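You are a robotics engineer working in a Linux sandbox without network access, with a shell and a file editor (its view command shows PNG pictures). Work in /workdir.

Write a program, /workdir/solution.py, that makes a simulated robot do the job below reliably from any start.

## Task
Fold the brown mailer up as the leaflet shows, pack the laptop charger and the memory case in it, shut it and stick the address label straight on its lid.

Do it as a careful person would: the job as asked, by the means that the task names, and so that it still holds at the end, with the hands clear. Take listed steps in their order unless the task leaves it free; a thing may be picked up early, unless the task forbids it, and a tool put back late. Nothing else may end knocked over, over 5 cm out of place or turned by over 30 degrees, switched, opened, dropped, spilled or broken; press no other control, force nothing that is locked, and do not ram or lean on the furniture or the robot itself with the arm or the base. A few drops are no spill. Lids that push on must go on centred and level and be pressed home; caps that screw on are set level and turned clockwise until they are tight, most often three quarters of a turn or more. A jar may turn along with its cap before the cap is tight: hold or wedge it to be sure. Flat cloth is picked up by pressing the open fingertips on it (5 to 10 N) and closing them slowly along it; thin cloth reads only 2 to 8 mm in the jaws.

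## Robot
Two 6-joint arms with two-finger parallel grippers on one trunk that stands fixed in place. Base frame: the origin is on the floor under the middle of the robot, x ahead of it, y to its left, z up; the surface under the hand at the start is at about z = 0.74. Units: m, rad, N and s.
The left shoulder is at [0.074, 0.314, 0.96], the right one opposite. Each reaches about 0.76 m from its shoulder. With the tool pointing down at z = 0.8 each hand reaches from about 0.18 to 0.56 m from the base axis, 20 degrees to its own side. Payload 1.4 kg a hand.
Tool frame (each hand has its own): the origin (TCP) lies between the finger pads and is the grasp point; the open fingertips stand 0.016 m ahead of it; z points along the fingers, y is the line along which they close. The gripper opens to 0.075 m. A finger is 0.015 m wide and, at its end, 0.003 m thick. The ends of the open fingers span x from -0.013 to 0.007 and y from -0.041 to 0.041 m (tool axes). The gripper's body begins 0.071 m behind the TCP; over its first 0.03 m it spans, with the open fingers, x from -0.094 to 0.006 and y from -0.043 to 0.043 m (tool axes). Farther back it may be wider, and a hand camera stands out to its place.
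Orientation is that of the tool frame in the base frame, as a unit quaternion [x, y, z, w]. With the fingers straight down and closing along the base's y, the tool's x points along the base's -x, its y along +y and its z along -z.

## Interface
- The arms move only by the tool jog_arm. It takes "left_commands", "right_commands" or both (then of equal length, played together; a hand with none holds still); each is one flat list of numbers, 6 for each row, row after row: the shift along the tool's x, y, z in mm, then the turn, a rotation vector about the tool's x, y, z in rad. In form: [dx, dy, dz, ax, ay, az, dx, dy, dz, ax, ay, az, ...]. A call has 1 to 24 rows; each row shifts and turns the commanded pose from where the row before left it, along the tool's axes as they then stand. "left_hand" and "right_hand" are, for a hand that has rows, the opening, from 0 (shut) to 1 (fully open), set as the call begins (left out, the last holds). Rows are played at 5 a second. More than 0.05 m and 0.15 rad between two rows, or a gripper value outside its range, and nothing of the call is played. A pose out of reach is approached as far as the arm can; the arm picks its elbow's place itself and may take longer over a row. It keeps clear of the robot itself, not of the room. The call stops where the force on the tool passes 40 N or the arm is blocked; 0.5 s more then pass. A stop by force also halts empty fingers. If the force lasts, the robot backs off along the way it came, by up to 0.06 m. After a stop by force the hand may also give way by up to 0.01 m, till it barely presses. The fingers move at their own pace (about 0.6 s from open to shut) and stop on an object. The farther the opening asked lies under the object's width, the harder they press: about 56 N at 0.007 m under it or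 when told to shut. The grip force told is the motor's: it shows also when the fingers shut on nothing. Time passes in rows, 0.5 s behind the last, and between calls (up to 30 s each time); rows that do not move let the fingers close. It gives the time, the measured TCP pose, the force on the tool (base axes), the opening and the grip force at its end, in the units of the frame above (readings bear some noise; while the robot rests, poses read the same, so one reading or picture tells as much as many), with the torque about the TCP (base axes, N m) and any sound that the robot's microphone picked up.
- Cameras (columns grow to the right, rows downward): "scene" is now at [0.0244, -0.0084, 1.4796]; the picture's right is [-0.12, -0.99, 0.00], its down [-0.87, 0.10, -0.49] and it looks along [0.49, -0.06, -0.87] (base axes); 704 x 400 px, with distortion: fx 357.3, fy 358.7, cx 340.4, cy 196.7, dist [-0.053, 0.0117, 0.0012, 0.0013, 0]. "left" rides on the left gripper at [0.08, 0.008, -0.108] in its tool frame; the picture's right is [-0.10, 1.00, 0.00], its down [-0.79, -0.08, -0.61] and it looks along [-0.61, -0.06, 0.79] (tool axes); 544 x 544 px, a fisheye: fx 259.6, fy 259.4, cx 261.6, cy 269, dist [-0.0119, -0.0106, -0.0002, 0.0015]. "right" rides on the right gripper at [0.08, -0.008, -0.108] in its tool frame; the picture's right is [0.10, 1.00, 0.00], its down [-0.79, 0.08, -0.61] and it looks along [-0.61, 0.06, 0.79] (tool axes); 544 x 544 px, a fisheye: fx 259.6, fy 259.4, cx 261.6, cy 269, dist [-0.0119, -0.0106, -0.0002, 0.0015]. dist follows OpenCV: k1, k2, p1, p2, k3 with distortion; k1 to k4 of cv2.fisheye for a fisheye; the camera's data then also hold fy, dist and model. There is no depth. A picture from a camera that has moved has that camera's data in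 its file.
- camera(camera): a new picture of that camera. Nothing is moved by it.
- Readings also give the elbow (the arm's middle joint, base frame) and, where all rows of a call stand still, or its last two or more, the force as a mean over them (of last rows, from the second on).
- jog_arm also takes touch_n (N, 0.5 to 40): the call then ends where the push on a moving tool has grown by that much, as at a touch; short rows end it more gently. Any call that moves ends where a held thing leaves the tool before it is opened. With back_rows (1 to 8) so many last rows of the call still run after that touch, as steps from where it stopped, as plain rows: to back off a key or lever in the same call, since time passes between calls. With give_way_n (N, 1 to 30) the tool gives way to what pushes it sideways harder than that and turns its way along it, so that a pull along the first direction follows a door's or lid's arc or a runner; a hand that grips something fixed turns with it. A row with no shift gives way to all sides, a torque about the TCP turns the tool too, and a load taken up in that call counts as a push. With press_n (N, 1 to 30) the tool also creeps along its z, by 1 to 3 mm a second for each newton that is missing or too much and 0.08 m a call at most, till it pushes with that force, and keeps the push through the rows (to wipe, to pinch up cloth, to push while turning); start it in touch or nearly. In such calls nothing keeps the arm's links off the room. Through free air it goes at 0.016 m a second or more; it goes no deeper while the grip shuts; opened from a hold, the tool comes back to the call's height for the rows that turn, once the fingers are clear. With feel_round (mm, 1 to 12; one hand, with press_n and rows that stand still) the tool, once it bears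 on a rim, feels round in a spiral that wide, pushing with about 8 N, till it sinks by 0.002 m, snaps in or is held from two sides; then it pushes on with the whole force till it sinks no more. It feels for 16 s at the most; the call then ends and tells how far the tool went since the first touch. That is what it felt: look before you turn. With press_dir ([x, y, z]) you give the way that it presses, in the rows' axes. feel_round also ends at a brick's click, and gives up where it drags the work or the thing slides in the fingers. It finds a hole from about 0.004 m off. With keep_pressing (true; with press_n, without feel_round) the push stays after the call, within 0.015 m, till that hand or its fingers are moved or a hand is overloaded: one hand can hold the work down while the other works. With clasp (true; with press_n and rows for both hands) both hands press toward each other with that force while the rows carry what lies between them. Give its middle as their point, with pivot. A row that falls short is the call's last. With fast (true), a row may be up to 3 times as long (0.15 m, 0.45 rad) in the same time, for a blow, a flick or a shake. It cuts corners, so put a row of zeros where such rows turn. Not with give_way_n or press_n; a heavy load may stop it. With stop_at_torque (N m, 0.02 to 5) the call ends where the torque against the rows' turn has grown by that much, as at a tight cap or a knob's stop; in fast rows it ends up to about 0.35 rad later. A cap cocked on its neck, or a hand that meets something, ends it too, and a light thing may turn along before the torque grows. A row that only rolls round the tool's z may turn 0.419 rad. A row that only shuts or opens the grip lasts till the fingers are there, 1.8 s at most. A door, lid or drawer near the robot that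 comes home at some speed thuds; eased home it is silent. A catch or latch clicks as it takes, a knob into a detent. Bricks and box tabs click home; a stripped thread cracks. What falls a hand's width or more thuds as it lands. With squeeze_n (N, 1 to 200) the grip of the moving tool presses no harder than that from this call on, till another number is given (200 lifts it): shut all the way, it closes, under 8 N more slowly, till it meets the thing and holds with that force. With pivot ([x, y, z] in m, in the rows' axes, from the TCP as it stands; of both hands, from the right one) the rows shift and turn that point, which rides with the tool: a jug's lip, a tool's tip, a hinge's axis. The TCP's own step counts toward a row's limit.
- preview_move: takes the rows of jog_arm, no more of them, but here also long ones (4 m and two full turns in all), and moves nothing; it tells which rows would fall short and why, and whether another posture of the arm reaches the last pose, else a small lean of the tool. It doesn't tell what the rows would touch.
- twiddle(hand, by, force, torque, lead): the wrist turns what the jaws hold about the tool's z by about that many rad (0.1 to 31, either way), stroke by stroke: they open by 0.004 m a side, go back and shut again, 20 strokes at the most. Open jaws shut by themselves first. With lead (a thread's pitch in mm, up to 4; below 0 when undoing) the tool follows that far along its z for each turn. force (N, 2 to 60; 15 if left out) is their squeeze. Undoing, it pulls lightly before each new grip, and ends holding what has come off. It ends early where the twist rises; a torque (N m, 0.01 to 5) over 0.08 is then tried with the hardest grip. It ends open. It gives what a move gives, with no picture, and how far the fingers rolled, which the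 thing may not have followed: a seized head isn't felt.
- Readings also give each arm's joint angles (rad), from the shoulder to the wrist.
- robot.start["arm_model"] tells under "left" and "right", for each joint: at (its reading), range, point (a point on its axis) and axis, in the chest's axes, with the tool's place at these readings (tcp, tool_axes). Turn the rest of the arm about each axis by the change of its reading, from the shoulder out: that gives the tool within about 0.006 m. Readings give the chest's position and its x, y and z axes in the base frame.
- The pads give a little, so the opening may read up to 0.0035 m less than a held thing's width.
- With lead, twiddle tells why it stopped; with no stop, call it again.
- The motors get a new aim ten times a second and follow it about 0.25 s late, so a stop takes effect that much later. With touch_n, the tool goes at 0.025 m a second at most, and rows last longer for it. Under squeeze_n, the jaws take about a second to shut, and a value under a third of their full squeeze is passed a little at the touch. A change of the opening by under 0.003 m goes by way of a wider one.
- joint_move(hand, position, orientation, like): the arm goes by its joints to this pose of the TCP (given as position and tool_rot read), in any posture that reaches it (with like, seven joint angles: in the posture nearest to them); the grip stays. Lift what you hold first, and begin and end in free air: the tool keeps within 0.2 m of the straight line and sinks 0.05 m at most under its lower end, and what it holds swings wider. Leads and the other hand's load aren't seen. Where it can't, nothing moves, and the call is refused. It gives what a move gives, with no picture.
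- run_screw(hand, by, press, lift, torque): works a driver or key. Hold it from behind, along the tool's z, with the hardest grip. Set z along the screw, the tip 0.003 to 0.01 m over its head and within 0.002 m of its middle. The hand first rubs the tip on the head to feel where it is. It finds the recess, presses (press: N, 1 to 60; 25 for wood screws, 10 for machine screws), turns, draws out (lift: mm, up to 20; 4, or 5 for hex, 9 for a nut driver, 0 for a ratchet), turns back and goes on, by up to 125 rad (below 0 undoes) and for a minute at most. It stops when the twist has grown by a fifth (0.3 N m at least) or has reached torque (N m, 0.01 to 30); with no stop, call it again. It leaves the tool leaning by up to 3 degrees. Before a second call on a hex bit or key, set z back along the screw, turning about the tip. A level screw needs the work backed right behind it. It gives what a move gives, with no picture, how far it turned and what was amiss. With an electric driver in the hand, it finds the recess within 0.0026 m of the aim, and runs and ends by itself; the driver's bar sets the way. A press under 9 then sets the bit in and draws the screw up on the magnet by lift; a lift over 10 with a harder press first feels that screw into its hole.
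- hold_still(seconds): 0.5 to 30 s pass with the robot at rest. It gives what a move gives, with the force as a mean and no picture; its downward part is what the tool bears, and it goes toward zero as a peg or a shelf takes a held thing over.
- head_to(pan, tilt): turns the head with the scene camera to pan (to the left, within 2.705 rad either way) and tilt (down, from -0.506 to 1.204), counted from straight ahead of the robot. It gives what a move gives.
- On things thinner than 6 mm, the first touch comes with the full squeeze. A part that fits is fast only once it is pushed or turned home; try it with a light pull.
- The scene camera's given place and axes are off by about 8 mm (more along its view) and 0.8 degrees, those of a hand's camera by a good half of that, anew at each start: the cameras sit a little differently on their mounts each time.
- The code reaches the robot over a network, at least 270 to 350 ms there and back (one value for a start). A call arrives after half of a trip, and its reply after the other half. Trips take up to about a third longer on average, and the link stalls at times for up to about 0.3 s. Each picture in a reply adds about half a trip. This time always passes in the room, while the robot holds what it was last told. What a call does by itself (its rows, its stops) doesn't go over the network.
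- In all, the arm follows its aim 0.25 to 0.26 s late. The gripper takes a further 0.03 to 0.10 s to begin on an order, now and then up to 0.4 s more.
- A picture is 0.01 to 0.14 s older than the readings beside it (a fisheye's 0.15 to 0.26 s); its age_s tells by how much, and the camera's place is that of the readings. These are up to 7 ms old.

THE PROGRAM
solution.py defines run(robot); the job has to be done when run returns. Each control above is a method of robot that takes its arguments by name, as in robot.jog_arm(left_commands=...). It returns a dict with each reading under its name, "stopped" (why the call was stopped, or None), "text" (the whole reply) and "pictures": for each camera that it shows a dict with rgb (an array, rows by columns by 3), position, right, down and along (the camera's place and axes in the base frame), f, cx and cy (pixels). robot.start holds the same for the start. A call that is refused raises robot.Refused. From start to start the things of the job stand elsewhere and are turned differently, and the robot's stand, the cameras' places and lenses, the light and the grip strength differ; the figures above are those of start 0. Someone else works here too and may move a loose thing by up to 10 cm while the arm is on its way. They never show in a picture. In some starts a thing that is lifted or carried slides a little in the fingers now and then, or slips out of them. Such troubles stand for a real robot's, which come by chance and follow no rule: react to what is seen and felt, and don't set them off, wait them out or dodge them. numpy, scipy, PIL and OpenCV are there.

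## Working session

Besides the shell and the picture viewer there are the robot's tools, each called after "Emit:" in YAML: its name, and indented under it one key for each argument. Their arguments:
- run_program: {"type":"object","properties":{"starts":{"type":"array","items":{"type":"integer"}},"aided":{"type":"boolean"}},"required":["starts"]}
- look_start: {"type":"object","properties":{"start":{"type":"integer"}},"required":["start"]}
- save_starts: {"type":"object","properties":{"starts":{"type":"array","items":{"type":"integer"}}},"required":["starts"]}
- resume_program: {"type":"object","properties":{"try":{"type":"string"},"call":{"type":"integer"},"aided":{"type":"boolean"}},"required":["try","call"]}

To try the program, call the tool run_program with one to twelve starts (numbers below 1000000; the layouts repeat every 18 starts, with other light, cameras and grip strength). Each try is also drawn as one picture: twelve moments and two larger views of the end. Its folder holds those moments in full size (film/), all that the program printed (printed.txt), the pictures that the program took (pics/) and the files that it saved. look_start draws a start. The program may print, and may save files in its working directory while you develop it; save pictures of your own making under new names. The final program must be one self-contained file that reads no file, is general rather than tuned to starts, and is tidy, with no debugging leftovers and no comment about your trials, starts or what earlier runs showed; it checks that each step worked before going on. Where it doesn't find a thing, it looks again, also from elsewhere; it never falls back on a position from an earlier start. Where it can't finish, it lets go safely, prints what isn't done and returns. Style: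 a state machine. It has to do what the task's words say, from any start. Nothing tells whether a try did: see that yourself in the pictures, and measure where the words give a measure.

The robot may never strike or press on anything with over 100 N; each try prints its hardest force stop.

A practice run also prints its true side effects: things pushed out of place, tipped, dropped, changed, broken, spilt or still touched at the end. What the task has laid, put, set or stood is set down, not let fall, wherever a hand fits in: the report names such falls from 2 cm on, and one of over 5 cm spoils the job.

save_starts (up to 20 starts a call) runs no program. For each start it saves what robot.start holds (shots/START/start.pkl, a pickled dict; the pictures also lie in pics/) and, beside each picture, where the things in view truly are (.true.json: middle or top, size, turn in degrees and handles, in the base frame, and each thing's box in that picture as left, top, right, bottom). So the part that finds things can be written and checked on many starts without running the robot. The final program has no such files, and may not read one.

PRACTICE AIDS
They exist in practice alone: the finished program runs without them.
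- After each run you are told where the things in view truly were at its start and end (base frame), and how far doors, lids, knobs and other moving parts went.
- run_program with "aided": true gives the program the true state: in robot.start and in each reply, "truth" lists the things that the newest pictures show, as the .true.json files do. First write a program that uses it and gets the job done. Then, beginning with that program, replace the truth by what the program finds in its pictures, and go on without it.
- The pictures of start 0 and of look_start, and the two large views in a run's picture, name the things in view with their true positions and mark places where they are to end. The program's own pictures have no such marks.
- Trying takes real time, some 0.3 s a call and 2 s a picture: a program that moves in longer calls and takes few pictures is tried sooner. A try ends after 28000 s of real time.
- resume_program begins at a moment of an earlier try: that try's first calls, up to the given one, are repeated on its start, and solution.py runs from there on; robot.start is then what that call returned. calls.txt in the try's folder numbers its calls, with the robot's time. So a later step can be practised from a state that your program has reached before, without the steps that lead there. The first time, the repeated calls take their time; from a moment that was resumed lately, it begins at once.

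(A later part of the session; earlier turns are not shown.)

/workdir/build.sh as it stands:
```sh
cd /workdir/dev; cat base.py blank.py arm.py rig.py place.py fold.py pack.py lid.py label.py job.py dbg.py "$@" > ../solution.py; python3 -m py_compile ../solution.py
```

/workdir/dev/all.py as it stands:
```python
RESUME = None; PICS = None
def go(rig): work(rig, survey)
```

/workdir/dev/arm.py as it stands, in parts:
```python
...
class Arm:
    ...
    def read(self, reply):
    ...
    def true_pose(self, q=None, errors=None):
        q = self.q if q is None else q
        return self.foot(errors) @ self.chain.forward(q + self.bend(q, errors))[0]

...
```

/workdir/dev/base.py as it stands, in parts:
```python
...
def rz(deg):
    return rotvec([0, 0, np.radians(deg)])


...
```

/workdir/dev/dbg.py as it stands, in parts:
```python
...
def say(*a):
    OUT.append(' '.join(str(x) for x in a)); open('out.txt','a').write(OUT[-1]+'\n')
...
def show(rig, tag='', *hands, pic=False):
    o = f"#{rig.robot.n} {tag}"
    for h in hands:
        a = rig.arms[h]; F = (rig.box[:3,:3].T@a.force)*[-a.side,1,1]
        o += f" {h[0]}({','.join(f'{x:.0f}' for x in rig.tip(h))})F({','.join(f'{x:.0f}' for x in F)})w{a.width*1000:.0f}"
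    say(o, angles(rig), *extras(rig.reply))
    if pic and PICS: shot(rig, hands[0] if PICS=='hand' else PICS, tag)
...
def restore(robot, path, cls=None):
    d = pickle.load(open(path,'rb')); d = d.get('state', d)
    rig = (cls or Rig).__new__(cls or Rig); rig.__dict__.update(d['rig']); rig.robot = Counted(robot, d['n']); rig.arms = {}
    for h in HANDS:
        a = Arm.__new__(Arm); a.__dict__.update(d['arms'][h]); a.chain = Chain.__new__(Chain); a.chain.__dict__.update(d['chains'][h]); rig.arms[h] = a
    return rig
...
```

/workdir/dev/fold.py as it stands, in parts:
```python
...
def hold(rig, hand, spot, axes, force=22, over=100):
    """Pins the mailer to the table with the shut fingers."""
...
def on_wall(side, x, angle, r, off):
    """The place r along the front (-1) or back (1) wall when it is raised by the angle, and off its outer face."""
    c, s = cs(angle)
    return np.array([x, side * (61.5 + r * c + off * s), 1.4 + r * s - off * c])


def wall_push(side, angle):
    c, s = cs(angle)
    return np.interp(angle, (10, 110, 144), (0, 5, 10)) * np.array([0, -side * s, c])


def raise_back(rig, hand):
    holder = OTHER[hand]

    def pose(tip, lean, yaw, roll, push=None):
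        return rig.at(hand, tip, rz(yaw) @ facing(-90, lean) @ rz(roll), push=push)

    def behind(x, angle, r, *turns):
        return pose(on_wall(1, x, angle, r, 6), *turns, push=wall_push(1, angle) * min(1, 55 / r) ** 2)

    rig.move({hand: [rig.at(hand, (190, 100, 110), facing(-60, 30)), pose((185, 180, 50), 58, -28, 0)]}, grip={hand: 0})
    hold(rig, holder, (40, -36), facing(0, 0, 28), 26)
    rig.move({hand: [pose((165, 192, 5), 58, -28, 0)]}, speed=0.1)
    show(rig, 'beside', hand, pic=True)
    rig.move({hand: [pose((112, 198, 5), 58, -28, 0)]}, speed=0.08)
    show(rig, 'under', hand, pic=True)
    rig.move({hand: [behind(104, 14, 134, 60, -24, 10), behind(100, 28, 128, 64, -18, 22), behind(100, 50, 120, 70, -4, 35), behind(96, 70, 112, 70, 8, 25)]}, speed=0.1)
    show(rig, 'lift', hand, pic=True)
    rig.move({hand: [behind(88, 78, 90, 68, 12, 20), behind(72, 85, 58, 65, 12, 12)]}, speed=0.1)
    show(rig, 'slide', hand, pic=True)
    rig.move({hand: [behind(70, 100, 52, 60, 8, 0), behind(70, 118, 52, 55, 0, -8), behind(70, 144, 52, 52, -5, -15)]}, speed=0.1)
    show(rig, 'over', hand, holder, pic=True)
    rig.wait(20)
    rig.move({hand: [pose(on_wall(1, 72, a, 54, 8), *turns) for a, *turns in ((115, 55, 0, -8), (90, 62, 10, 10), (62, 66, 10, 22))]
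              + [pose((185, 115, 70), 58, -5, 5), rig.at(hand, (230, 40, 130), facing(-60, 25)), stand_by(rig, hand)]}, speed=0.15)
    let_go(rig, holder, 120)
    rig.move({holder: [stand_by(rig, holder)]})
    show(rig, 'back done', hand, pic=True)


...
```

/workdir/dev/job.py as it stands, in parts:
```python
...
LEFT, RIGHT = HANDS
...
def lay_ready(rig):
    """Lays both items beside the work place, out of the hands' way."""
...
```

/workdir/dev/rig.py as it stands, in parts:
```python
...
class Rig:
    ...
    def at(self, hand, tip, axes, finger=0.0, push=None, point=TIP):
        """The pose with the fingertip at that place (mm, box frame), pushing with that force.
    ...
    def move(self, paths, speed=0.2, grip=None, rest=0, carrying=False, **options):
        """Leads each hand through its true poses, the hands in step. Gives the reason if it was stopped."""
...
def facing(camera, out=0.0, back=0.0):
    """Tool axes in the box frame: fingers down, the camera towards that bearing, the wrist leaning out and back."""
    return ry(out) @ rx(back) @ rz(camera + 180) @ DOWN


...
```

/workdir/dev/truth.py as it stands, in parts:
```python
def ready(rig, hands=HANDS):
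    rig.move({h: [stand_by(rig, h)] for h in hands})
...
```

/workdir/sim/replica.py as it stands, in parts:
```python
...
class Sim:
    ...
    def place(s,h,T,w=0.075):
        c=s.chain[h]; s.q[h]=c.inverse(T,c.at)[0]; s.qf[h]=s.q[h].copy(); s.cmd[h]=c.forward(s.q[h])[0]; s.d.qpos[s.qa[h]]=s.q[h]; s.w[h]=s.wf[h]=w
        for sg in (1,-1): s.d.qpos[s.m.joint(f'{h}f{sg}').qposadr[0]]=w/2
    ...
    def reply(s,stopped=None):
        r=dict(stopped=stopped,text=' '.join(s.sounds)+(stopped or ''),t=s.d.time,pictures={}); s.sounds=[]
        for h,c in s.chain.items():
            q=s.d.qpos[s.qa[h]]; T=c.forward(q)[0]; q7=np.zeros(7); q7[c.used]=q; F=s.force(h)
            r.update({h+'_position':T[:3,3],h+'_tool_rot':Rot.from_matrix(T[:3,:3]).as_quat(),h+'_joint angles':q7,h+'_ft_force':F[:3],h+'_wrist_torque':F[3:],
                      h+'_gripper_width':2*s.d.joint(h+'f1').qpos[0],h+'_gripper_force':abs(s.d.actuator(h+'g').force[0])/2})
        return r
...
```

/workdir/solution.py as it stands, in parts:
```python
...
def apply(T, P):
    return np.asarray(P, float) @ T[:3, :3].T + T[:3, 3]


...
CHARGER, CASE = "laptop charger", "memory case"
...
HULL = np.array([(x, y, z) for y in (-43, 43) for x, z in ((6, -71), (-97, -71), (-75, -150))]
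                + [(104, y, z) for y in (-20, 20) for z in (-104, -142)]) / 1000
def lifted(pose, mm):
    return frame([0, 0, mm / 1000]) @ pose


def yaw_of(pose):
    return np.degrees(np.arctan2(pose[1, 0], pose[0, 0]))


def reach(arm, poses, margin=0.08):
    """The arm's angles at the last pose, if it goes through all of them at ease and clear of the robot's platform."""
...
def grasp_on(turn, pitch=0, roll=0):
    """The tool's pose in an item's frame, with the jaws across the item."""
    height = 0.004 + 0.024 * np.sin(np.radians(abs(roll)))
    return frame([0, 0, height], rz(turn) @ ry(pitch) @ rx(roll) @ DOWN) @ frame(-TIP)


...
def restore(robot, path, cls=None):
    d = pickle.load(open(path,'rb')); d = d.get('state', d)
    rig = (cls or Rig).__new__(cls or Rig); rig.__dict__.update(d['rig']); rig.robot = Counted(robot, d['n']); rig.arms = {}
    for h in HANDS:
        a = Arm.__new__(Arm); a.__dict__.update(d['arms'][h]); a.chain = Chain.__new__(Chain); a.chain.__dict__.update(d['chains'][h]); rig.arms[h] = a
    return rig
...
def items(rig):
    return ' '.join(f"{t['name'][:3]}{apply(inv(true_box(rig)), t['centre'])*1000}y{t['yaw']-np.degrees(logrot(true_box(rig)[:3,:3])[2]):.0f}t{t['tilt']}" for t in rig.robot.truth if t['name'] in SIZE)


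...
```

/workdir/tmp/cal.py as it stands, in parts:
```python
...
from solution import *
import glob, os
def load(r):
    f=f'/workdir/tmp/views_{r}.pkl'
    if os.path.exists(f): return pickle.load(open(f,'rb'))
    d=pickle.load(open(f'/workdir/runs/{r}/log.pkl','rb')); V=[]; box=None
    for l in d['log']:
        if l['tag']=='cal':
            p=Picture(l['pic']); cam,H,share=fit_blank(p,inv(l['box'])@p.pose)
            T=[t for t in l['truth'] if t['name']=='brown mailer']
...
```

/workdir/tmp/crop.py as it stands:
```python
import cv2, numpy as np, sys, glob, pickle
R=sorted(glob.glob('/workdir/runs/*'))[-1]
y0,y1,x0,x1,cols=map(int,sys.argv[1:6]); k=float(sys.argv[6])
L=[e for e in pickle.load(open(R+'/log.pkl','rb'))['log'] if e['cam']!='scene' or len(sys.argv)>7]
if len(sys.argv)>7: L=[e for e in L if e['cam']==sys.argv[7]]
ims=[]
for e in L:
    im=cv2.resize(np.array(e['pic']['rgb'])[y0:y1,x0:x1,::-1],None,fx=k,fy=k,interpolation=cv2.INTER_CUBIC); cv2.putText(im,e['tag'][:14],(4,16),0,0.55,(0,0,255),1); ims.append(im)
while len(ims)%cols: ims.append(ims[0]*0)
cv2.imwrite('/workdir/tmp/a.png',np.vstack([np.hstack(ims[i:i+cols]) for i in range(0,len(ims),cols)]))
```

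```bash
cd /workdir && cat dev/pack.py dev/blank.py
```

```text
# ---------------------------------------------------------------- packing
CHARGER, CASE = "laptop charger", "memory case"
SIZE = {CHARGER: (105, 44, 22), CASE: (82, 42, 16)}
BERTH = {CHARGER: (-22, 24, 8), CASE: (30, -23, -8)}    # place in the box, and the hand's lean off the nearer wall
STAGES = ((-292, -72), (-250, 100))                     # beside the blank, where no folding hand comes down
HULL = np.array([(x, y, z) for y in (-43, 43) for x, z in ((6, -71), (-97, -71), (-75, -150))]
                + [(104, y, z) for y in (-20, 20) for z in (-104, -142)]) / 1000


def lifted(pose, mm):
    return frame([0, 0, mm / 1000]) @ pose


def yaw_of(pose):
    return np.degrees(np.arctan2(pose[1, 0], pose[0, 0]))


def reach(arm, poses, margin=0.08):
    """The arm's angles at the last pose, if it goes through all of them at ease and clear of the robot's platform."""
    q, start = arm.aimed, arm.goal
    for pose in poses:
        hull = apply(pose, HULL)
        if ((hull[:, 0] < 0.18) & (hull[:, 2] < 0.91)).any():
            return None
        for s in (0.25, 0.5, 0.75, 1):
            q, miss = arm.solve(blend(start, pose, s), q)
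            if miss > 0.01:
                return None
        if miss > 0.001 or q[2] < 0.8 or np.abs(q[:, None] - arm.chain.range).min() < margin:
            return None
        start = pose
    return q


def reachable(rig, hand, poses, margin=0.08):
    q = reach(rig.arms[hand], poses, margin)
    return q is not None and rig.allows(hand, q)


def grasp_on(turn, pitch=0, roll=0):
    """The tool's pose in an item's frame, with the jaws across the item."""
    height = 0.004 + 0.024 * np.sin(np.radians(abs(roll)))
    return frame([0, 0, height], rz(turn) @ ry(pitch) @ rx(roll) @ DOWN) @ frame(-TIP)


def choose_carry(rig, item, spot):
    """The most upright grasp that the arm reaches, and the goal nearest in heading to the spot's that goes with it."""
    leans = [(pitch, roll) for pitch in range(-30, 31, 10) for roll in range(-24, 25, 6)]
    for pitch, roll in sorted(leans, key=lambda lean: abs(lean[0]) / 12 + abs(lean[1]) / 4):
        grasps = [(turn, grasp_on(turn, pitch, roll)) for turn in (0, 180)]
        grasps = [(turn, g) for turn, g in grasps if reachable(rig, "left", [lifted(item @ g, 70), item @ g])]
        for heading in (0, 180, 30, -30, 150, 60, -60, 120, 90, -90):
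            for turn, grasp in grasps:
                goal = spot @ frame(R=rz(turn + heading))
                if reachable(rig, "left", [lifted(item @ grasp, 34), goal @ grasp]):
                    return grasp, goal
    raise Trouble("an item lies out of reach")


def gap(a, size_a, b, size_b):
    """How far apart (mm) two rectangles on the table are; below zero if they overlap."""
    def along(one, size_one, other, size_other):
        corners = apply(inv(one) @ other, np.array([(x, y, 0) for x in (-1, 1) for y in (-1, 1)]) * size_other / 2000)
        return np.max(np.maximum(corners.min(0), -corners.max(0))[:2] * 1000 - np.array(size_one[:2]) / 2)

    return max(along(a, size_a, b, size_b), along(b, size_b, a, size_a))


def holds(rig, name):
    return abs(1000 * rig.arms["left"].width - SIZE[name][1]) < 7


def hover(rig, take):
    rig.move({"left": [lifted(take, 70)]}, grip={"left": 0.075}, rest=1)


def pick_up(rig, name, take, height):
    """Grips the item and lifts it. Tells whether it is in the fingers."""
    rig.move({"left": [lifted(take, z) for z in (35, 22, 14, 8, 3, 0)]}, speed=0.1, rest=1)
    if (rig.arms["left"].true_pose() - take)[2, 3] > 0.005:
        show(rig, 'BLOCKED', "left")
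        return False
    rig.move({"left": [take]}, grip={"left": 0}, rest=3)
    show(rig, 'gripped', "left")
    if holds(rig, name):
        rig.move({"left": [lifted(take, z) for z in (4, 12, height)]}, speed=0.12, carrying=True)
    return holds(rig, name)


def set_down(rig, name, way, put):
    """Carries the item through the poses of the way and lowers it. Tells whether it stayed in the fingers."""
    if holds(rig, name):
        if rig.move({"left": way}, speed=0.15, carrying=True): show(rig, 'STOPPED', "left")
    if holds(rig, name):
        rig.move({"left": [lifted(put, z) for z in (18, 10, 4, 0, -2)]}, speed=0.08, carrying=True)
        show(rig, 'down', "left")
    return holds(rig, name)


def release(rig, name):
    here = rig.arms["left"].true_pose()
    if holds(rig, name):
        rig.move({"left": [here]}, grip={"left": (SIZE[name][1] + 5) / 1000}, rest=2)
    rig.move({"left": [here @ frame([0, 0, -z]) for z in (0.008, 0.025, 0.09)]}, speed=0.12)


def move_item(rig, name, spot):
    """Carries the item low over the table to the spot, or as near to its heading as the grasp allows."""
    grasp, goal = choose_carry(rig, rig.things[name], spot)
    take, put = rig.things[name] @ grasp, goal @ grasp
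    hover(rig, take)
    if not still_there(rig, name):
        return
    if pick_up(rig, name, rig.things[name] @ grasp, 34):
        set_down(rig, name, [lifted(put, 34)], put)
    release(rig, name)


def pack_item(rig, name):
    """Carries the item from beside the box to its berth."""
    x, y, lean = BERTH[name]
    turn = 180 * (abs(yaw_of(inv(rig.box) @ rig.things[name])) > 90)
    grasp = frame(R=rz(turn)) @ frame([0, 0, 0.007], rx(lean) @ DOWN) @ frame(-TIP)
    hover(rig, rig.things[name] @ grasp)
    if not still_there(rig, name):
        return
    put = rig.box @ frame([x / 1000, y / 1000, CARD], rz(turn)) @ grasp
    if pick_up(rig, name, rig.things[name] @ grasp, 88):
        if PICS: shot(rig, 'left', 'carried ' + name)
        set_down(rig, name, [put @ frame([0, 0, -0.088])], put)
    release(rig, name)


# ---------------------------------------------------------------- the mailer
# Box frame: origin on the table under the middle of the base, x to the right, y to the lid.
CARD = 0.0028
RIM = [(0, 302), (66, 302), (78, 297), (83, 285), (83, 245), (87.3, 244), (87.3, 237), (142, 221), (142, 178),
       (132, 162), (120, 146), (108, 134), (97, 128), (90, 126), (95, 123), (128, 121), (153, 107), (153, 66),
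       (161, 63), (161, 59), (230, 56.6), (230, -56.6), (161, -59), (161, -63), (153, -66), (153, -107),
       (128, -121), (95, -124.5), (11, -124.5), (8, -116), (0, -113.5)]
OUTLINE = np.array(RIM + [(-x, y) for x, y in RIM[-2:0:-1]]) / 1000
CREASES = [((-90, 61.5), (90, 61.5)), ((-90, -61.5), (90, -61.5)), ((-85, 124.3), (85, 124.3)),
           ((-80, 244), (80, 244))]
SLOTS = []
for _s in (-1, 1):
    CREASES += [((_s * 95, 68), (_s * 95, 120)), ((_s * 95, -68), (_s * 95, -120)),
                ((_s * 87.3, 132), (_s * 87.3, 232)), ((_s * 164.7, -55), (_s * 164.7, 55))]
    SLOTS += [((_s * 91.7, 22), (_s * 91.7, 43)), ((_s * 91.7, -43), (_s * 91.7, -22))]
EDGE, CREASE, SLOT = range(3)


def dots(a, b, step):
    """Points along a line in the plane, and the line's left-hand normal."""
    a, b = np.asarray(a, float), np.asarray(b, float)
    n = int(np.linalg.norm(b - a) / step)
    t = (np.arange(n)[:, None] + 0.5) / max(n, 1)
    d = unit(b - a)
    return a + t * (b - a), np.tile([-d[1], d[0]], (n, 1))


def blank_marks():
    """Points, normals and kinds of all that marks the flat blank."""
    lines = [(a, b, EDGE) for a, b in zip(OUTLINE, np.roll(OUTLINE, -1, 0))]
    lines += [(np.array(a) / 1000, np.array(b) / 1000, kind)
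              for group, kind in ((CREASES, CREASE), (SLOTS, SLOT)) for a, b in group]
    P, N, K = [], [], []
    for a, b, kind in lines:
        p, n = dots(a, b, 0.006)
        P += list(p)
        N += list(n)
        K += [kind] * len(p)
    return np.c_[P, np.full(len(P), CARD)], np.c_[N, np.zeros(len(N))], np.array(K)


def sample(image, uv):
    uv = uv.astype(np.float32)
    return cv2.remap(image, uv[..., 0], uv[..., 1], cv2.INTER_LINEAR)


def channels(rgb):
    """Brownness and brightness (both logarithmic), and where the picture is too dark to be card or table."""
    smooth = cv2.GaussianBlur(rgb.astype(np.float32), (0, 0), 0.8) + 4
    logs = np.log(smooth)
    dark = (smooth[..., 0] < 0.45 * np.percentile(smooth[..., 0], 85)).astype(np.uint8)
    dark = cv2.dilate(cv2.morphologyEx(dark, cv2.MORPH_OPEN, np.ones((5, 5))), np.ones((7, 7)))
    return logs[..., 0] - 0.5 * (logs[..., 1] + logs[..., 2]), logs.mean(2), dark.astype(np.float32)


def peak(score):
    """Place (between samples) and height of each row's maximum; nothing where it lies at the row's end."""
    j = score.argmax(1)
    inner = (j > 0) & (j < score.shape[1] - 1)
    j = np.clip(j, 1, score.shape[1] - 2)
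    a, b, c = (score[np.arange(len(j)), j + k] for k in (-1, 0, 1))
    return j + np.clip(0.5 * (a - c) / np.minimum(a - 2 * b + c, -1e-9), -1, 1), b * inner


def robust_fit(residual, n, prior, floor, rounds=6):
    """Gauss-Newton with Cauchy weights. Gives the parameters, their information matrix and the residuals."""
    x = np.zeros(n)
    for _ in range(rounds):
        r = residual(x)
        J = np.array([(residual(x + 1e-5 * e) - r) / 1e-5 for e in np.eye(n)]).T
        sigma = max(floor, 1.3 * np.median(np.abs(r)))
        w = 1 / (sigma ** 2 + r ** 2)
        H = J.T @ (J * w[:, None])
        x = x - np.linalg.solve(H + np.diag(prior), J.T @ (w * r) + prior * x)
    return x, H, residual(x)


def fit_blank(picture, camera, reaches=(0.03, 0.025, 0.018, 0.012, 0.008, 0.005, 0.004, 0.003)):
    """Refines the camera's pose in the box frame on the flat blank. Gives it, its information and the share seen."""
    P0, N, K = blank_marks()
    brown, bright, dark = channels(picture.rgb)
    for reach in reaches:
        P = P0.copy()
        P[(K == EDGE) & (((camera[:3, 3] - P) * N).sum(1) > 0), 2] = 0.0005
        s = np.arange(-reach - 0.003, reach + 0.0031, 0.0005)
        uv = picture.project(P[:, None] + s[:, None] * N[:, None], camera)
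        clear = picture.inside(uv, 6) & (sample(dark, uv) < 0.01)
        c, b = sample(brown, uv), sample(bright, uv)
        scores = [c[:, 3:-9] - c[:, 9:-3], (b[:, :-12] + b[:, 12:]) / 2 - b[:, 6:-6],
                  (c[:, :-12] + c[:, 12:]) / 2 - c[:, 6:-6]]
        score = np.choose(K[:, None], scores) * (clear[:, :-12] & clear[:, 12:])
        at, height = peak(cv2.GaussianBlur(score, (5, 1), 1))
        shown = clear[:, len(s) // 2]
        use = (height > 0.02) & shown & ((K == EDGE) | (reach < 0.01))
        if use.sum() < 30:
            return camera, np.zeros((6, 6)), 0.0
        A, n = P[use], N[use]
        seen = picture.project(A + (s[6] + 0.0005 * at[use, None]) * n, camera)
        t = picture.project(A + 1e-3 * np.cross(n, [0, 0, 1]), camera) - picture.project(A, camera)
        across = np.c_[-t[:, 1], t[:, 0]] / np.linalg.norm(t, axis=1)[:, None]
        x, H, r = robust_fit(lambda x: ((picture.project(A, camera @ twist(x)) - seen) * across).sum(1),
                             6, np.array([3e4] * 3 + [3e2] * 3), 0.5, 4)
        camera = camera @ twist(x)
    return camera, H, float((np.abs(r) < 1.0).sum() / max(shown.sum(), 150))


def find_blank(picture):
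    """The blank's pose on the table, from a picture that shows it whole, and how well it matched."""
    step = 0.004
    xs, ys = np.arange(0.0, 0.8, step), np.arange(-0.5, 0.5, step)
    view, valid = picture.top_view(frame([0, 0, TABLE]), xs, ys)
    brown, _, dark = channels(view)
    valid = valid & (dark == 0)
    brown = cv2.GaussianBlur(brown, (0, 0), 1.0)
    grad = [np.clip(cv2.Sobel(brown, cv2.CV_32F, *d) * valid, -0.25, 0.25).astype(np.float32)
            for d in ((1, 0), (0, 1))]
    best = (-np.inf, None)
    for yaw in range(-180, 180, 3):
        shape = np.zeros((181, 181), np.uint8)
        cv2.fillPoly(shape, [np.round((OUTLINE @ rz(yaw)[:2, :2].T / step + 90) * 16).astype(np.int32)], 255, shift=4)
        shape = cv2.GaussianBlur(shape.astype(np.float32) / 255, (0, 0), 1.0)
        score = sum(cv2.filter2D(g, -1, cv2.Sobel(shape, cv2.CV_32F, *d), borderType=cv2.BORDER_CONSTANT)
                    for g, d in zip(grad, ((1, 0), (0, 1))))
        row, col = np.unravel_index(score.argmax(), score.shape)
        if score[row, col] > best[0]:
            best = (score[row, col], frame([xs[col], ys[row], TABLE], rz(yaw)))
    return best[1], best[0]
```

```bash
cd /workdir && python3 - <<'E'
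s=open('dev/dbg.py').read()
s=s.replace("""    d = pickle.load(open(path,'rb')); d = d.get('state', d)
""","""    import glob
    ds = [pickle.load(open(p,'rb')) for p in glob.glob(path)]; ds = [d.get('state', d) for d in ds]
    def far(d):
        r = d['rig']['reply']
        return sum(np.abs(np.array(r[k]) - robot.start[k]).sum() for k in ('left_joint angles', 'right_joint angles') if k in robot.start) + 0.001 * abs(r['t'] - robot.start.get('t', 0))
    d = min(ds, key=far)
    say('resumed', d['n'], d['rig']['reply']['t'], robot.start.get('t'), far(d))
""")
open('dev/dbg.py','w').write(s)
E
cat > dev/x.py <<'E'
RESUME = '/workdir/runs/061_start*/cp_back_wall1.pkl'; PICS = 'scene'
def go(rig):
    hand = LEFT; holder = RIGHT
    ready(rig)
    def pose(tip, lean, yaw, roll, push=None):
        return rig.at(hand, tip, rz(yaw) @ facing(-90, lean) @ rz(roll), push=push)
    def behind(x, angle, r, *turns):
        return pose(on_wall(1, x, angle, r, 6), *turns, push=wall_push(1, angle) * min(1, 55 / r) ** 2)
    rig.move({hand: [rig.at(hand, (190, 100, 110), facing(-60, 30)), pose((185, 180, 50), 58, -28, 0)]}, grip={hand: 0})
    hold(rig, holder, (40, -36), facing(0, 0, 28), 26)
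    rig.move({hand: [pose((165, 192, 5), 58, -28, 0)]}, speed=0.1)
    show(rig, 'beside', hand, pic=True)
    rig.move({hand: [pose((112, 198, 5), 58, -28, 0)]}, speed=0.08)
    show(rig, 'under', hand, pic=True)
    for a in [(96, 5, 136, 60, -26, 4), (80, 8, 136, 60, -26, 6), (74, 14, 134, 60, -24, 10), (76, 28, 128, 64, -18, 22), (78, 50, 120, 70, -4, 35), (78, 70, 112, 70, 8, 25), (76, 78, 90, 68, 12, 20), (72, 85, 58, 65, 12, 12)]:
        rig.move({hand: [behind(*a)]}, speed=0.1)
        show(rig, f'lift{a[1]} {on_wall(1, *a[:3], 6)}', hand, pic=True)
E
./build.sh truth.py x.py
```

```text
(no output)
```

Emit:
resume_program:
  try: "runs/061_start16"
  call: 107
  aided: true

```text
start 16: the program ran to its end; ended at 235 s after 25 calls; force stops 0; side effects: return box is still touched; return box back is still touched; return box lid is still touched; return box left dust is still touched; picture: runs/062_start16/film.png
truly, at the start (base frame, m): brown mailer middle [0.334, -0.023, 0.741], turned -93.0 degrees; laptop charger middle [0.292, 0.352, 0.751], turned -82.0 degrees; brown mailer inside top [0.338, -0.023, 0.743], turned -93.0 degrees; memory case middle [0.493, 0.331, 0.748], turned -21.0 degrees; address label middle [0.476, -0.287, 0.815], turned -76.0 degrees; new keyboard middle [0.41, -0.565, 0.751], turned 0.0 degrees; retaining cap middle [0.431, -0.696, 0.767], turned -90.0 degrees; brown mailer left inner wall middle [0.345, 0.176, 0.741], turned to 0.0 degrees (shut 90.0, open 0.0); brown mailer left front ear middle [0.249, 0.104, 0.741], turned to -0.0 degrees (shut 90.0, open 0.0); brown mailer left wall top middle [0.343, 0.142, 0.741], turned to 0.0 degrees (shut 90.0, open 0.0); brown mailer left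 outer wall middle [0.341, 0.107, 0.741], turned to 0.0 degrees (shut 90.0, open 0.0); label feeder middle [0.501, -0.281, 0.777], turned -76.0 degrees; steel bracket middle [0.475, -0.707, 0.765], turned -90.0 degrees; retaining cap middle [0.519, -0.696, 0.767], turned -90.0 degrees; brown mailer right inner wall middle [0.323, -0.222, 0.741], turned to 0.0 degrees (shut 90.0, open 0.0); brown mailer left back ear middle [0.432, 0.094, 0.741], turned to 0.0 degrees (shut 90.0, open 0.0)
truly, at the end (base frame, m): brown mailer middle [0.357, 0.035, 0.741], turned -95.0 degrees; laptop charger middle [0.274, 0.338, 0.751], turned -90.0 degrees; brown mailer inside top [0.361, 0.035, 0.743], turned -95.0 degrees; memory case middle [0.448, 0.297, 0.748], turned -88.0 degrees; address label middle [0.476, -0.287, 0.815], turned -76.0 degrees; brown mailer left back ear middle [0.431, 0.152, 0.772], turned to 0.2 degrees (shut 90.0, open 0.0); brown mailer left lid wing middle [0.426, 0.138, 0.866], turned to 24.9 degrees (shut 90.0, open 0.0); brown mailer front wall middle [0.265, 0.043, 0.747], turned to 11.1 degrees (shut 90.0, open 0.0); brown mailer right front ear middle [0.255, -0.079, 0.747], turned to 0.0 degrees (shut 90.0, open 0.0); brown mailer right outer wall middle [0.345, -0.094, 0.742], turned to 0.1 degrees (shut 90.0, open 0.0); brown mailer left outer wall middle [0.368, 0.165, 0.742], turned to 0.4 degrees (shut 90.0, open 0.0); brown mailer back wall middle [0.421, 0.03, 0.773], turned to 85.0 degrees (shut 90.0, open 0.0); brown mailer lid middle [0.427, 0.029, 0.864], turned to 1.7 degrees (shut 90.0, open 0.0); brown mailer left wall top middle [0.371, 0.2, 0.742], turned to -0.9 degrees (shut 90.0, open 0.0); brown mailer right wall top middle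 [0.342, -0.129, 0.742], turned to -1.0 degrees (shut 90.0, open 0.0); brown mailer left inner wall middle [0.374, 0.233, 0.75], turned to 16.2 degrees (shut 90.0, open 0.0)
truly, parts that move: brown mailer left inner wall turns from 90 (shut) to 0 (open) degrees: 0 at the start, -0.1 to 42.9 on the way, 16.2 at the end; brown mailer left front ear turns from 90 (shut) to 0 (open) degrees: -0 at the start, -0 to 0.1 on the way, 0.1 at the end; brown mailer left wall top turns from 90 (shut) to 0 (open) degrees: 0 at the start, -1.3 to 0.9 on the way, -0.9 at the end; brown mailer left outer wall turns from 90 (shut) to 0 (open) degrees: 0 at the start, -0.1 to 0.4 on the way, 0.4 at the end; brown mailer right inner wall turns from 90 (shut) to 0 (open) degrees: 0 at the start, 0 to 43.7 on the way, 16.3 at the end; brown mailer left back ear turns from 90 (shut) to 0 (open) degrees: 0 at the start, 0 to 0.2 on the way, 0.2 at the end; brown mailer right wall top turns from 90 (shut) to 0 (open) degrees: 0 at the start, -1.3 to 0.7 on the way, -1 at the end; brown mailer right outer wall turns from 90 (shut) to 0 (open) degrees: 0 at the start, -0.2 to 0.3 on the way, 0.1 at the end
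```

```bash
cd /workdir; cat runs/062_start16/out.txt; python3 tmp/crop.py 60 300 130 450 4 1.2 scene
```

```text
resumed 107 203.4 203.8 0.004400000000000009
#112 hold r(40,-39,0)F(-0,-1,24)w0 F=11 li=16 lw=16 ri=16 |354,39,-92
#113 beside l(165,191,4)F(-1,-5,2)w0 F=11 li=16 lw=16 ri=16 |354,39,-92
#115 under l(121,199,3)F(5,5,-2)w0 F=11 li=16 lw=22 ri=16 |354,38,-92
#117 lift5 [ 96.  197.5   7.3] l(110,204,9)F(4,2,1)w0 F=11 li=16 lw=29 ri=16 |356,37,-94
#119 lift8 [ 80.  197.   14.4] l(89,199,10)F(3,7,-4)w0 F=11 li=16 lw=48 ri=16 |356,36,-95
#121 lift14 [ 74. 193.  28.] l(87,195,19)F(2,6,-6)w0 B=4 F=11 li=16 lw=49 ri=16 |357,36,-95
#123 lift28 [ 76.  177.3  56.2] l(87,181,44)F(3,6,-6)w0 B=16 F=11 L=7 li=16 lw=44 ri=16 |357,36,-95
#125 lift50 [ 78.  143.2  89.5] l(88,149,82)F(0,-1,-1)w0 B=42 F=11 L=7 li=16 lw=35 ri=16 |357,36,-95
#127 lift70 [ 78.  105.4 104.6] l(83,109,101)F(4,9,-2)w0 B=68 F=11 L=7 li=16 lw=27 ri=16 |357,36,-95
#129 lift78 [76.  86.1 88.2] l(80,90,87)F(1,4,-0)w0 B=79 F=11 L=5 li=16 lw=25 ri=16 |357,36,-95
#131 lift85 [72.  72.5 58.7] l(79,80,67)F(6,10,1)w0 B=85 F=11 L=2 li=16 lw=25 ri=16 |357,35,-95
```

View /workdir/tmp/a.png

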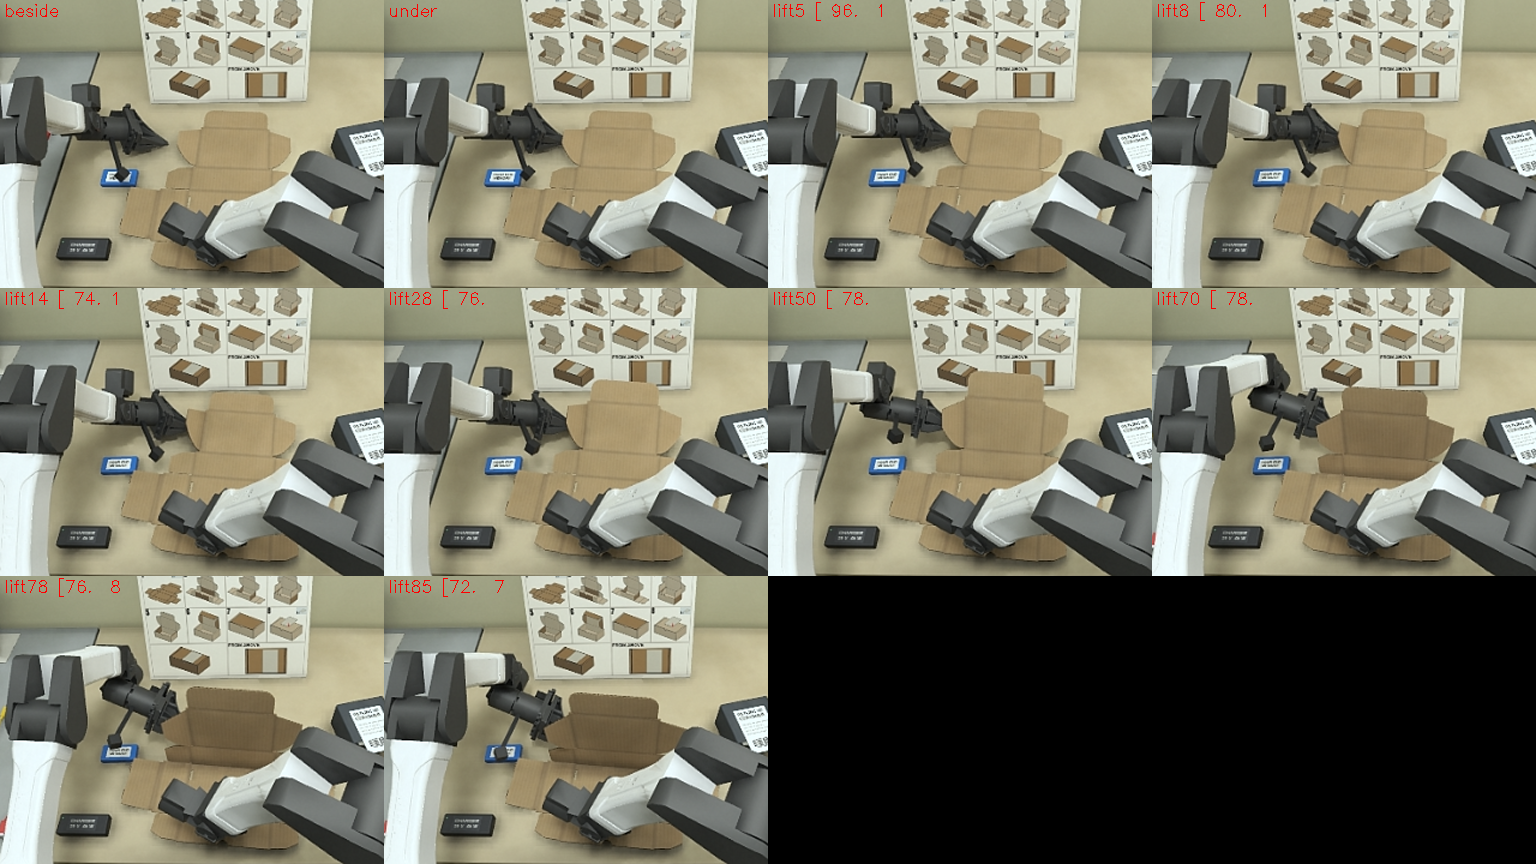

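```bash
cd /workdir && python3 - <<'E'
s=open('dev/fold.py').read()
a=s.index("    rig.move({hand: [pose((112, 198, 5)"); b=s.index("    rig.move({hand: [behind(70, 100, 52")
s=s[:a]+"""    rig.move({hand: [pose((116, 198, 5), 58, -28, 0), behind(96, 7, 136, 60, -26, 4), behind(80, 10, 136, 60, -26, 6),
                     behind(72, 15, 134, 60, -24, 10)]}, speed=0.06)
    show(rig, 'under', hand, pic=True)
    rig.move({hand: [behind(72, 28, 128, 64, -18, 22), behind(74, 50, 120, 70, -4, 35), behind(76, 70, 112, 70, 8, 25)]}, speed=0.1)
    show(rig, 'lift', hand, pic=True)
    rig.move({hand: [behind(74, 78, 90, 68, 12, 20), behind(70, 85, 58, 65, 12, 12)]}, speed=0.1)
    show(rig, 'slide', hand, pic=True)
"""+s[b:]
open('dev/fold.py','w').write(s)
E
./build.sh truth.py all.py; cat > tmp/t.py <<'E'
import sys; sys.path.insert(0,'/workdir')
from solution import *
class R: start={}; Refused=Exception
import solution; solution.say=print
rig=restore(R,'/workdir/runs/061_start9/cp_lay_ready3.pkl')
print({k:(v[:2,3]*1000,yaw_of(v)) for k,v in rig.things.items()}, rig.place[:2,3])
arm=rig.arms['left']; item=rig.things[CHARGER]
for turn in (0,180):
  for pitch in range(-30,31,10):
    o=f'{turn} {pitch}: '
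    for roll in range(-36,37,6):
        g=grasp_on(turn,pitch,roll); p=item@g
        h=apply(p,HULL); bad=((h[:,0]<0.18)&(h[:,2]<0.91)).any()
        q=reach(arm,[lifted(p,70),p])
        o+=f" {roll}:"+('H' if bad else '.' if q is None else 'OK')
    print(o)
E
python3 tmp/t.py; tail -30 runs/061_start9/out.txt | head -22; cat runs/060_start9/out.txt | cut -c1-250 | tail -12
```

```text
resumed 65 119.5 None 0.11950000000000001
{'laptop charger': (array([197.6, 213. ]), np.float64(-81.09338506910177)), 'memory case': (array([449.7, 267.6]), np.float64(-90.09338506910177)), 'label': (array([ 415.6, -379.3]), np.float64(-112.09338506910177))} [0.3 0. ]
0 -30:  -36:OK -30:OK -24:OK -18:H -12:H -6:H 0:H 6:H 12:H 18:H 24:H 30:H 36:H
0 -20:  -36:OK -30:OK -24:OK -18:H -12:H -6:H 0:H 6:H 12:H 18:H 24:H 30:H 36:H
0 -10:  -36:OK -30:OK -24:OK -18:OK -12:H -6:H 0:H 6:H 12:H 18:H 24:H 30:H 36:H
0 0:  -36:OK -30:OK -24:OK -18:OK -12:H -6:H 0:H 6:H 12:H 18:H 24:H 30:H 36:H
0 10:  -36:OK -30:OK -24:OK -18:OK -12:H -6:H 0:H 6:H 12:H 18:H 24:H 30:H 36:H
0 20:  -36:OK -30:OK -24:OK -18:OK -12:H -6:H 0:H 6:H 12:H 18:H 24:H 30:H 36:H
0 30:  -36:OK -30:OK -24:OK -18:OK -12:OK -6:H 0:H 6:H 12:H 18:H 24:H 30:H 36:H
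180 -30:  -36:H -30:H -24:H -18:H -12:H -6:H 0:H 6:H 12:H 18:H 24:. 30:. 36:.
180 -20:  -36:H -30:H -24:H -18:H -12:H -6:H 0:H 6:H 12:H 18:H 24:. 30:. 36:.
180 -10:  -36:H -30:H -24:H -18:H -12:H -6:H 0:H 6:H 12:H 18:H 24:. 30:. 36:OK
180 0:  -36:H -30:H -24:H -18:H -12:H -6:H 0:H 6:H 12:H 18:H 24:H 30:OK 36:OK
180 10:  -36:H -30:H -24:H -18:H -12:H -6:H 0:H 6:H 12:H 18:H 24:H 30:OK 36:OK
180 20:  -36:H -30:H -24:H -18:H -12:H -6:H 0:H 6:H 12:H 18:H 24:H 30:OK 36:OK
180 30:  -36:H -30:H -24:H -18:H -12:H -6:H 0:H 6:H 12:H 18:H 24:H 30:OK 36:OK
#46 look  |348,-30,-92
lap[-237.6 -158.4   11. ]y11t0 mem[-367.4  -24.8    8. ]y83t0
#52 gripped l(368,-26,3)F(1,-2,0)w41  |348,-30,-92
#55 down l(304,92,3)F(1,0,1)w41  |348,-30,-92
MARK lay_ready2 57 t 106.7 19:35:56
#59 look  |348,-30,-92
lap[-237.6 -158.4   11. ]y11t0 mem[-301.4   91.5    8. ]y2t0
#64 BLOCKED l(257,-153,86)F(1,-1,0)w75  |348,-30,-92 left hand out of reach, approached as far as the arm can: ro
MARK lay_ready3 65 t 119.5 19:36:14
#67 look  |348,-30,-92
lap[-237.6 -158.4   11. ]y11t0 mem[-301.4   91.5    8. ]y2t0
Traceback (most recent call last):
  File "solution.py", line 1537, in run
    try: go(rig)
         ~~^^^^^
  File "solution.py", line 1594, in go
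    def go(rig): work(rig, survey)
                 ~~~~^^^^^^^^^^^^^
  File "solution.py", line 1475, in work
    state = state(rig)
  File "solution.py", line 1303, in lay_ready
    move_item(rig, name, stage(rig, k))
#58 look  |348,-31,-92
['stopped', 'text', 'every row is in reach', 'truth', 'pictures'] every row is in reach
0 0:  -30:  -20:  -10: : 1 ( 1: ' ; 0.026 0.105P 0: : 1 ( 1: ' ; 0.066 0.262P 10: : 1 ( 1: ' ; 0.081 0.332P 20: : 1 ( 1: ' ; 0.092 0.384P 30: : 1 ( 1: ' ; 0.11 0.471 P
0 -20:  -30:  -20:  -10: : 1 ( 1: ' ; 0.039 0.175P 0: : 1 ( 1: ' ; 0.07 0.297 P . . .
0 20:  -30:  -20:  -10: : 1 ( 1: ' ; 0.017 0.07 P 0: : 1 ( 1: ' ; 0.058 0.244P 10: : 1 ( 1: ' ; 0.082 0.349P 20: : 1 ( 1: ' ; 0.096 0.419P 30: : 1 ( 1: ' ; 0.106 0.489P
180 0:  . . . 0: : 1 ( 1: ' ; 0.063 0.314P 10: : 1 ( 1: ' ; 0.025 0.14 P 20: : 1 ( 1: ' ; 0.008 0.035P 30: 
180 -20:  . . . . . . .
180 20:  . . . 0: : 1 ( 1: ' ; 0.066 0.349P 10: : 1 ( 1: ' ; 0.037 0.192P 20: : 1 ( 1: ' ; 0.011 0.052P 30: 
every row is in reach
t: 123.3 left hand out of reach, approached as far as the arm can: row 13 (row 13: the arm would meet the robot's body; short by 0.017 m and 0.087 rad) left joints allow a turn about the tool's z of: [0.175, -0.524] head pan, tilt: [0.0, 1.002]
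```

```bash
cd /workdir && sed -n 57,82p runs/061_start9/calls.txt | cut -c1-220; cat > dev/x.py <<'E'
RESUME = '/workdir/runs/061_start9/cp_lay_ready2.pkl'; PICS = None
def go(rig):
    real = rig.robot._r.preview_move
    class P:
        def __init__(s, r): s.r = r
        def __getattr__(s, k): return getattr(s.r, k)
        def preview_move(s, **a):
            r = real(**a); say('  preview', np.array(a['left_commands']), r['text'][:200]); return r
    rig.robot._r = P(rig.robot._r)
    _move = rig.move
    def move(*a, **k):
        r = _move(*a, **k); say('   moved', r, rig.arms[LEFT].true_pose()[:3, 3] * 1000, rig.arms[LEFT].q * 57.3, *[l for l in rig.reply['text'].split('\n') if 'reach' in l]); return r
    rig.move = move
    lay_ready(rig); lay_ready(rig)
    del rig.move
E
./build.sh truth.py x.py
```

```text
57 106.7 s jog_arm
58 111.0 s jog_arm
59 111.3 s camera
60 111.9 s preview_move
61 112.3 s preview_move
62 115.9 s jog_arm
63 116.2 s camera
64 117.7 s jog_arm
65 119.5 s jog_arm
66 123.0 s jog_arm
67 123.5 s camera
68 124.0 s preview_move
69 124.4 s preview_move
70 124.8 s preview_move
71 125.2 s preview_move
72 125.5 s preview_move
73 125.9 s preview_move
74 126.2 s preview_move
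75 126.6 s preview_move
76 127.0 s preview_move
77 127.4 s preview_move
78 127.7 s preview_move
79 128.1 s preview_move
80 128.5 s preview_move
```

Emit:
resume_program:
  try: "runs/061_start9"
  call: 57
  aided: true

```text
start 9: the program crashed; ended at 129 s after 23 calls; force stops 0; side effects: none; picture: runs/063_start9/film.png
truly, at the start (base frame, m): brown mailer middle [0.329, -0.032, 0.741], turned -98.0 degrees; laptop charger middle [0.198, 0.213, 0.751], turned -81.0 degrees; brown mailer inside top [0.332, -0.033, 0.743], turned -98.0 degrees; memory case middle [0.336, 0.338, 0.748], turned -9.0 degrees; address label middle [0.417, -0.379, 0.815], turned -112.0 degrees; brown mailer right outer wall middle [0.31, -0.161, 0.742], turned to -0.0 degrees (shut 90.0, open 0.0); brown mailer left wall top middle [0.352, 0.131, 0.741], turned to 0.0 degrees (shut 90.0, open 0.0); brown mailer left inner wall middle [0.357, 0.165, 0.741], turned to 0.0 degrees (shut 90.0, open 0.0); brown mailer left outer wall middle [0.347, 0.097, 0.741], turned to -0.0 degrees (shut 90.0, open 0.0); brown mailer left front ear middle [0.255, 0.102, 0.742], turned to -0.0 degrees (shut 90.0, open 0.0); brown mailer right wall top middle [0.305, -0.195, 0.742], turned to 0.0 degrees (shut 90.0, open 0.0); brown mailer right front ear middle [0.22, -0.14, 0.742], turned to -0.0 degrees (shut 90.0, open 0.0); brown mailer right back ear middle [0.402, -0.166, 0.741], turned to 0.0 degrees (shut 90.0, open 0.0); brown mailer right inner wall middle [0.3, -0.229, 0.741], turned to 0.0 degrees (shut 90.0, open 0.0); brown mailer front wall middle [0.237, -0.019, 0.742], turned to 0.0 degrees (shut 90.0, open 0.0); brown mailer back wall middle [0.421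, -0.045, 0.741], turned to 0.0 degrees (shut 90.0, open 0.0)
truly, at the end (base frame, m): brown mailer middle [0.348, -0.03, 0.742], turned -92.0 degrees; laptop charger middle [0.198, 0.213, 0.751], turned -81.0 degrees; brown mailer inside top [0.352, -0.03, 0.743], turned -92.0 degrees; memory case middle [0.45, 0.268, 0.748], turned -90.0 degrees; address label middle [0.417, -0.379, 0.815], turned -112.0 degrees; red plug middle [0.219, 0.465, 0.745], turned -90.0 degrees; red lead middle [0.37, 0.465, 0.743]; label feeder middle [0.441, -0.388, 0.777], turned -112.0 degrees; yellow plug middle [0.218, 0.575, 0.746], turned -90.0 degrees; yellow lead middle [0.37, 0.575, 0.743]; brown mailer right inner wall middle [0.34, -0.229, 0.742], turned to -0.0 degrees (shut 90.0, open 0.0); new keyboard middle [0.36, -0.615, 0.751], turned 0.0 degrees; orange plug middle [0.22, 0.63, 0.744], turned -90.0 degrees; orange lead middle [0.37, 0.628, 0.743]; brown mailer right wall top middle [0.342, -0.195, 0.742], turned to 0.4 degrees (shut 90.0, open 0.0); red plug middle [0.522, 0.465, 0.745], turned -90.0 degrees
truly, parts that move: brown mailer right outer wall turns from 90 (shut) to 0 (open) degrees: -0 at the start, -0 to -0 on the way, -0 at the end; brown mailer left wall top turns from 90 (shut) to 0 (open) degrees: 0 at the start, 0 to 0.3 on the way, 0.3 at the end; brown mailer left inner wall turns from 90 (shut) to 0 (open) degrees: 0 at the start, 0 to 0 on the way, -0 at the end; brown mailer left outer wall turns from 90 (shut) to 0 (open) degrees: -0 at the start, -0 to -0 on the way, -0 at the end; brown mailer left front ear turns from 90 (shut) to 0 (open) degrees: -0 at the start, -0 to -0 on the way, 0 at the end; brown mailer right wall top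 turns from 90 (shut) to 0 (open) degrees: 0 at the start, 0 to 0.4 on the way, 0.4 at the end; brown mailer right front ear turns from 90 (shut) to 0 (open) degrees: -0 at the start, -0 to -0 on the way, 0 at the end; brown mailer right back ear turns from 90 (shut) to 0 (open) degrees: 0 at the start, 0 to 0.1 on the way, 0.1 at the end
Traceback (most recent call last):
  File "solution.py", line 1546, in run
    finally: pickle.dump(dict(log=LOG, defl=DEFL, state=state(rig)), open('log.pkl','wb'))
             ~~~~~~~~~~~^^^^^^^^^^^^^^^^^^^^^^^^^^^^^^^^^^^^^^^^^^^^^^^^^^^^^^^^^^^^^^^^^^
AttributeError: Can't get local object 'go.<locals>.move'
```

```bash
cd /workdir && cat runs/063*/out.txt | cut -c1-260 | head -50
```

```text
resumed 57 106.7 106.7 0.0
   moved None [ 280.5  420.  1000.2] [-24.4   2.1  97.5  77.7  91.3 -25.6]
#59 look  |348,-30,-92
lap[-237.6 -158.4   11. ]y11t0 mem[-301.4   91.5    8. ]y2t0
  preview [  83.4 -231.1  225.5    0.3    0.2    1.4] every row is in reach
  preview [   3.7 -126.6  232.4    0.3    0.2    1.6] every row is in reach
   moved stopped in row 14 (left hand): the arm was blocked (arm near the robot's body); the commanded pose is now the measured one [213.1 238.5 855.9] [ 25.2   1.3 135.   54.2  80.3 -48.4]
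   moved out of reach [210.1 231.5 840.9] [ 27.6   3.8 136.6  50.3  79.8 -48.7] left hand out of reach, approached as far as the arm can: row 2 (row 2: the arm would meet the robot's body; short by 0.015 m and 0.035 rad)
#64 BLOCKED l(256,-151,86)F(-0,0,0)w75  |348,-30,-92 left hand out of reach, approached as far as the arm can: ro
   moved None [234.4 236.9 926.7] [ 23.4  -0.2 119.1  72.9  80.3 -53.2]
   moved None [280.5 420.  997.3] [-24.4   2.7  97.7  77.7  91.1 -26.2]
#67 look  |348,-30,-92
lap[-237.6 -158.4   11. ]y11t0 mem[-301.4   91.5    8. ]y2t0
  preview [  81.8 -230.3  224.9    0.3    0.2    1.4] left hand would fall short: row 1 (row 1: the arm would meet the robot's body; short by 0.049 m and 0.209 rad; no clear posture reaches the last pose from here; it does with the tool turned by [-0.07,
  preview [  81.3 -226.7  224.3    0.4    0.     1.4] left hand would fall short: row 1 (row 1: the arm would meet the robot's body; short by 0.054 m and 0.244 rad; no clear posture reaches the last pose from here; it does with the tool turned by [-0.052
  preview [  82.6 -233.4  226.2    0.2    0.3    1.4] left hand would fall short: row 1 (row 1: the arm would meet the robot's body; short by 0.043 m and 0.175 rad; no clear posture reaches the last pose from here; it does with the tool turned by [-0.035
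  preview [  86.  -239.1  231.4   -0.1    0.5    1.3] left hand would fall short: row 1 (row 1: the arm would meet the robot's body; short by 0.06 m and 0.244 rad; no clear posture reaches the last pose from here; it does with the tool turned by [-0.052,
  preview [  80.7 -229.1  224.2    0.4    0.2    1.4] left hand would fall short: row 1 (row 1: the arm would meet the robot's body; short by 0.026 m and 0.122 rad; no clear posture reaches the last pose from here; it does with the tool turned by [-0.035
  preview [  83.4 -235.9  227.8    0.1    0.5    1.4] left hand would fall short: row 1 (row 1: the arm would meet the robot's body; short by 0.04 m and 0.157 rad; no clear posture reaches the last pose from here; it does with the tool turned by [-0.035,
  preview [  80.3 -225.7  223.8    0.5    0.1    1.4] left hand would fall short: row 1 (row 1: the arm would meet the robot's body; short by 0.03 m and 0.14 rad; no clear posture reaches the last pose from here; it does with the tool turned by [-0.035, 
  preview [  81.3 -232.1  225.2    0.3    0.4    1.4] left hand would fall short: row 1 (row 1: the arm would meet the robot's body; short by 0.026 m and 0.122 rad; no clear posture reaches the last pose from here; it does with the tool turned by [-0.035
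  preview [  84.3 -237.7  229.8   -0.1    0.6    1.3] left hand would fall short: row 1 (row 1: the arm would meet the robot's body; short by 0.038 m and 0.157 rad; no clear posture reaches the last pose from here; it does with the tool turned by [-0.035
  preview [  80.4 -222.   224.1    0.6   -0.     1.5] left hand would fall short: row 1 (row 1: the arm would meet the robot's body; short by 0.041 m and 0.192 rad; no clear posture reaches the last pose from here; it does with the tool turned by [-0.035
  preview [  82.1 -234.5  226.7    0.2    0.5    1.3] left hand would fall short: row 1 (row 1: the arm would meet the robot's body; short by 0.026 m and 0.122 rad; no clear posture reaches the last pose from here; it does with the tool turned by [-0.035
  preview [  81.1 -218.1  225.2    0.7   -0.2    1.5] left hand would fall short: row 1 (row 1: the arm would meet the robot's body; short by 0.05 m and 0.262 rad; no clear posture reaches the last pose from here; it does with the tool turned by [-0.017,
  preview [  82.9 -236.3  228.5    0.     0.7    1.3] left hand would fall short: row 1 (row 1: the arm would meet the robot's body; short by 0.017 m and 0.07 rad; no clear posture reaches the last pose from here; it does with the tool turned by [-0.035,
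Traceback (most recent call last):
  File "solution.py", line 1544, in run
    try: go(rig)
         ~~^^^^^
  File "solution.py", line 1613, in go
    lay_ready(rig); lay_ready(rig)
                    ~~~~~~~~~^^^^^
  File "solution.py", line 1304, in lay_ready
    move_item(rig, name, stage(rig, k))
    ~~~~~~~~~^^^^^^^^^^^^^^^^^^^^^^^^^^
  File "solution.py", line 972, in move_item
    grasp, goal = choose_carry(rig, rig.things[name], spot)
                  ~~~~~~~~~~~~^^^^^^^^^^^^^^^^^^^^^^^^^^^^^
  File "solution.py", line 920, in choose_carry
    raise Trouble("an item lies out of reach")
<run_path>.Trouble: an item lies out of reach
```

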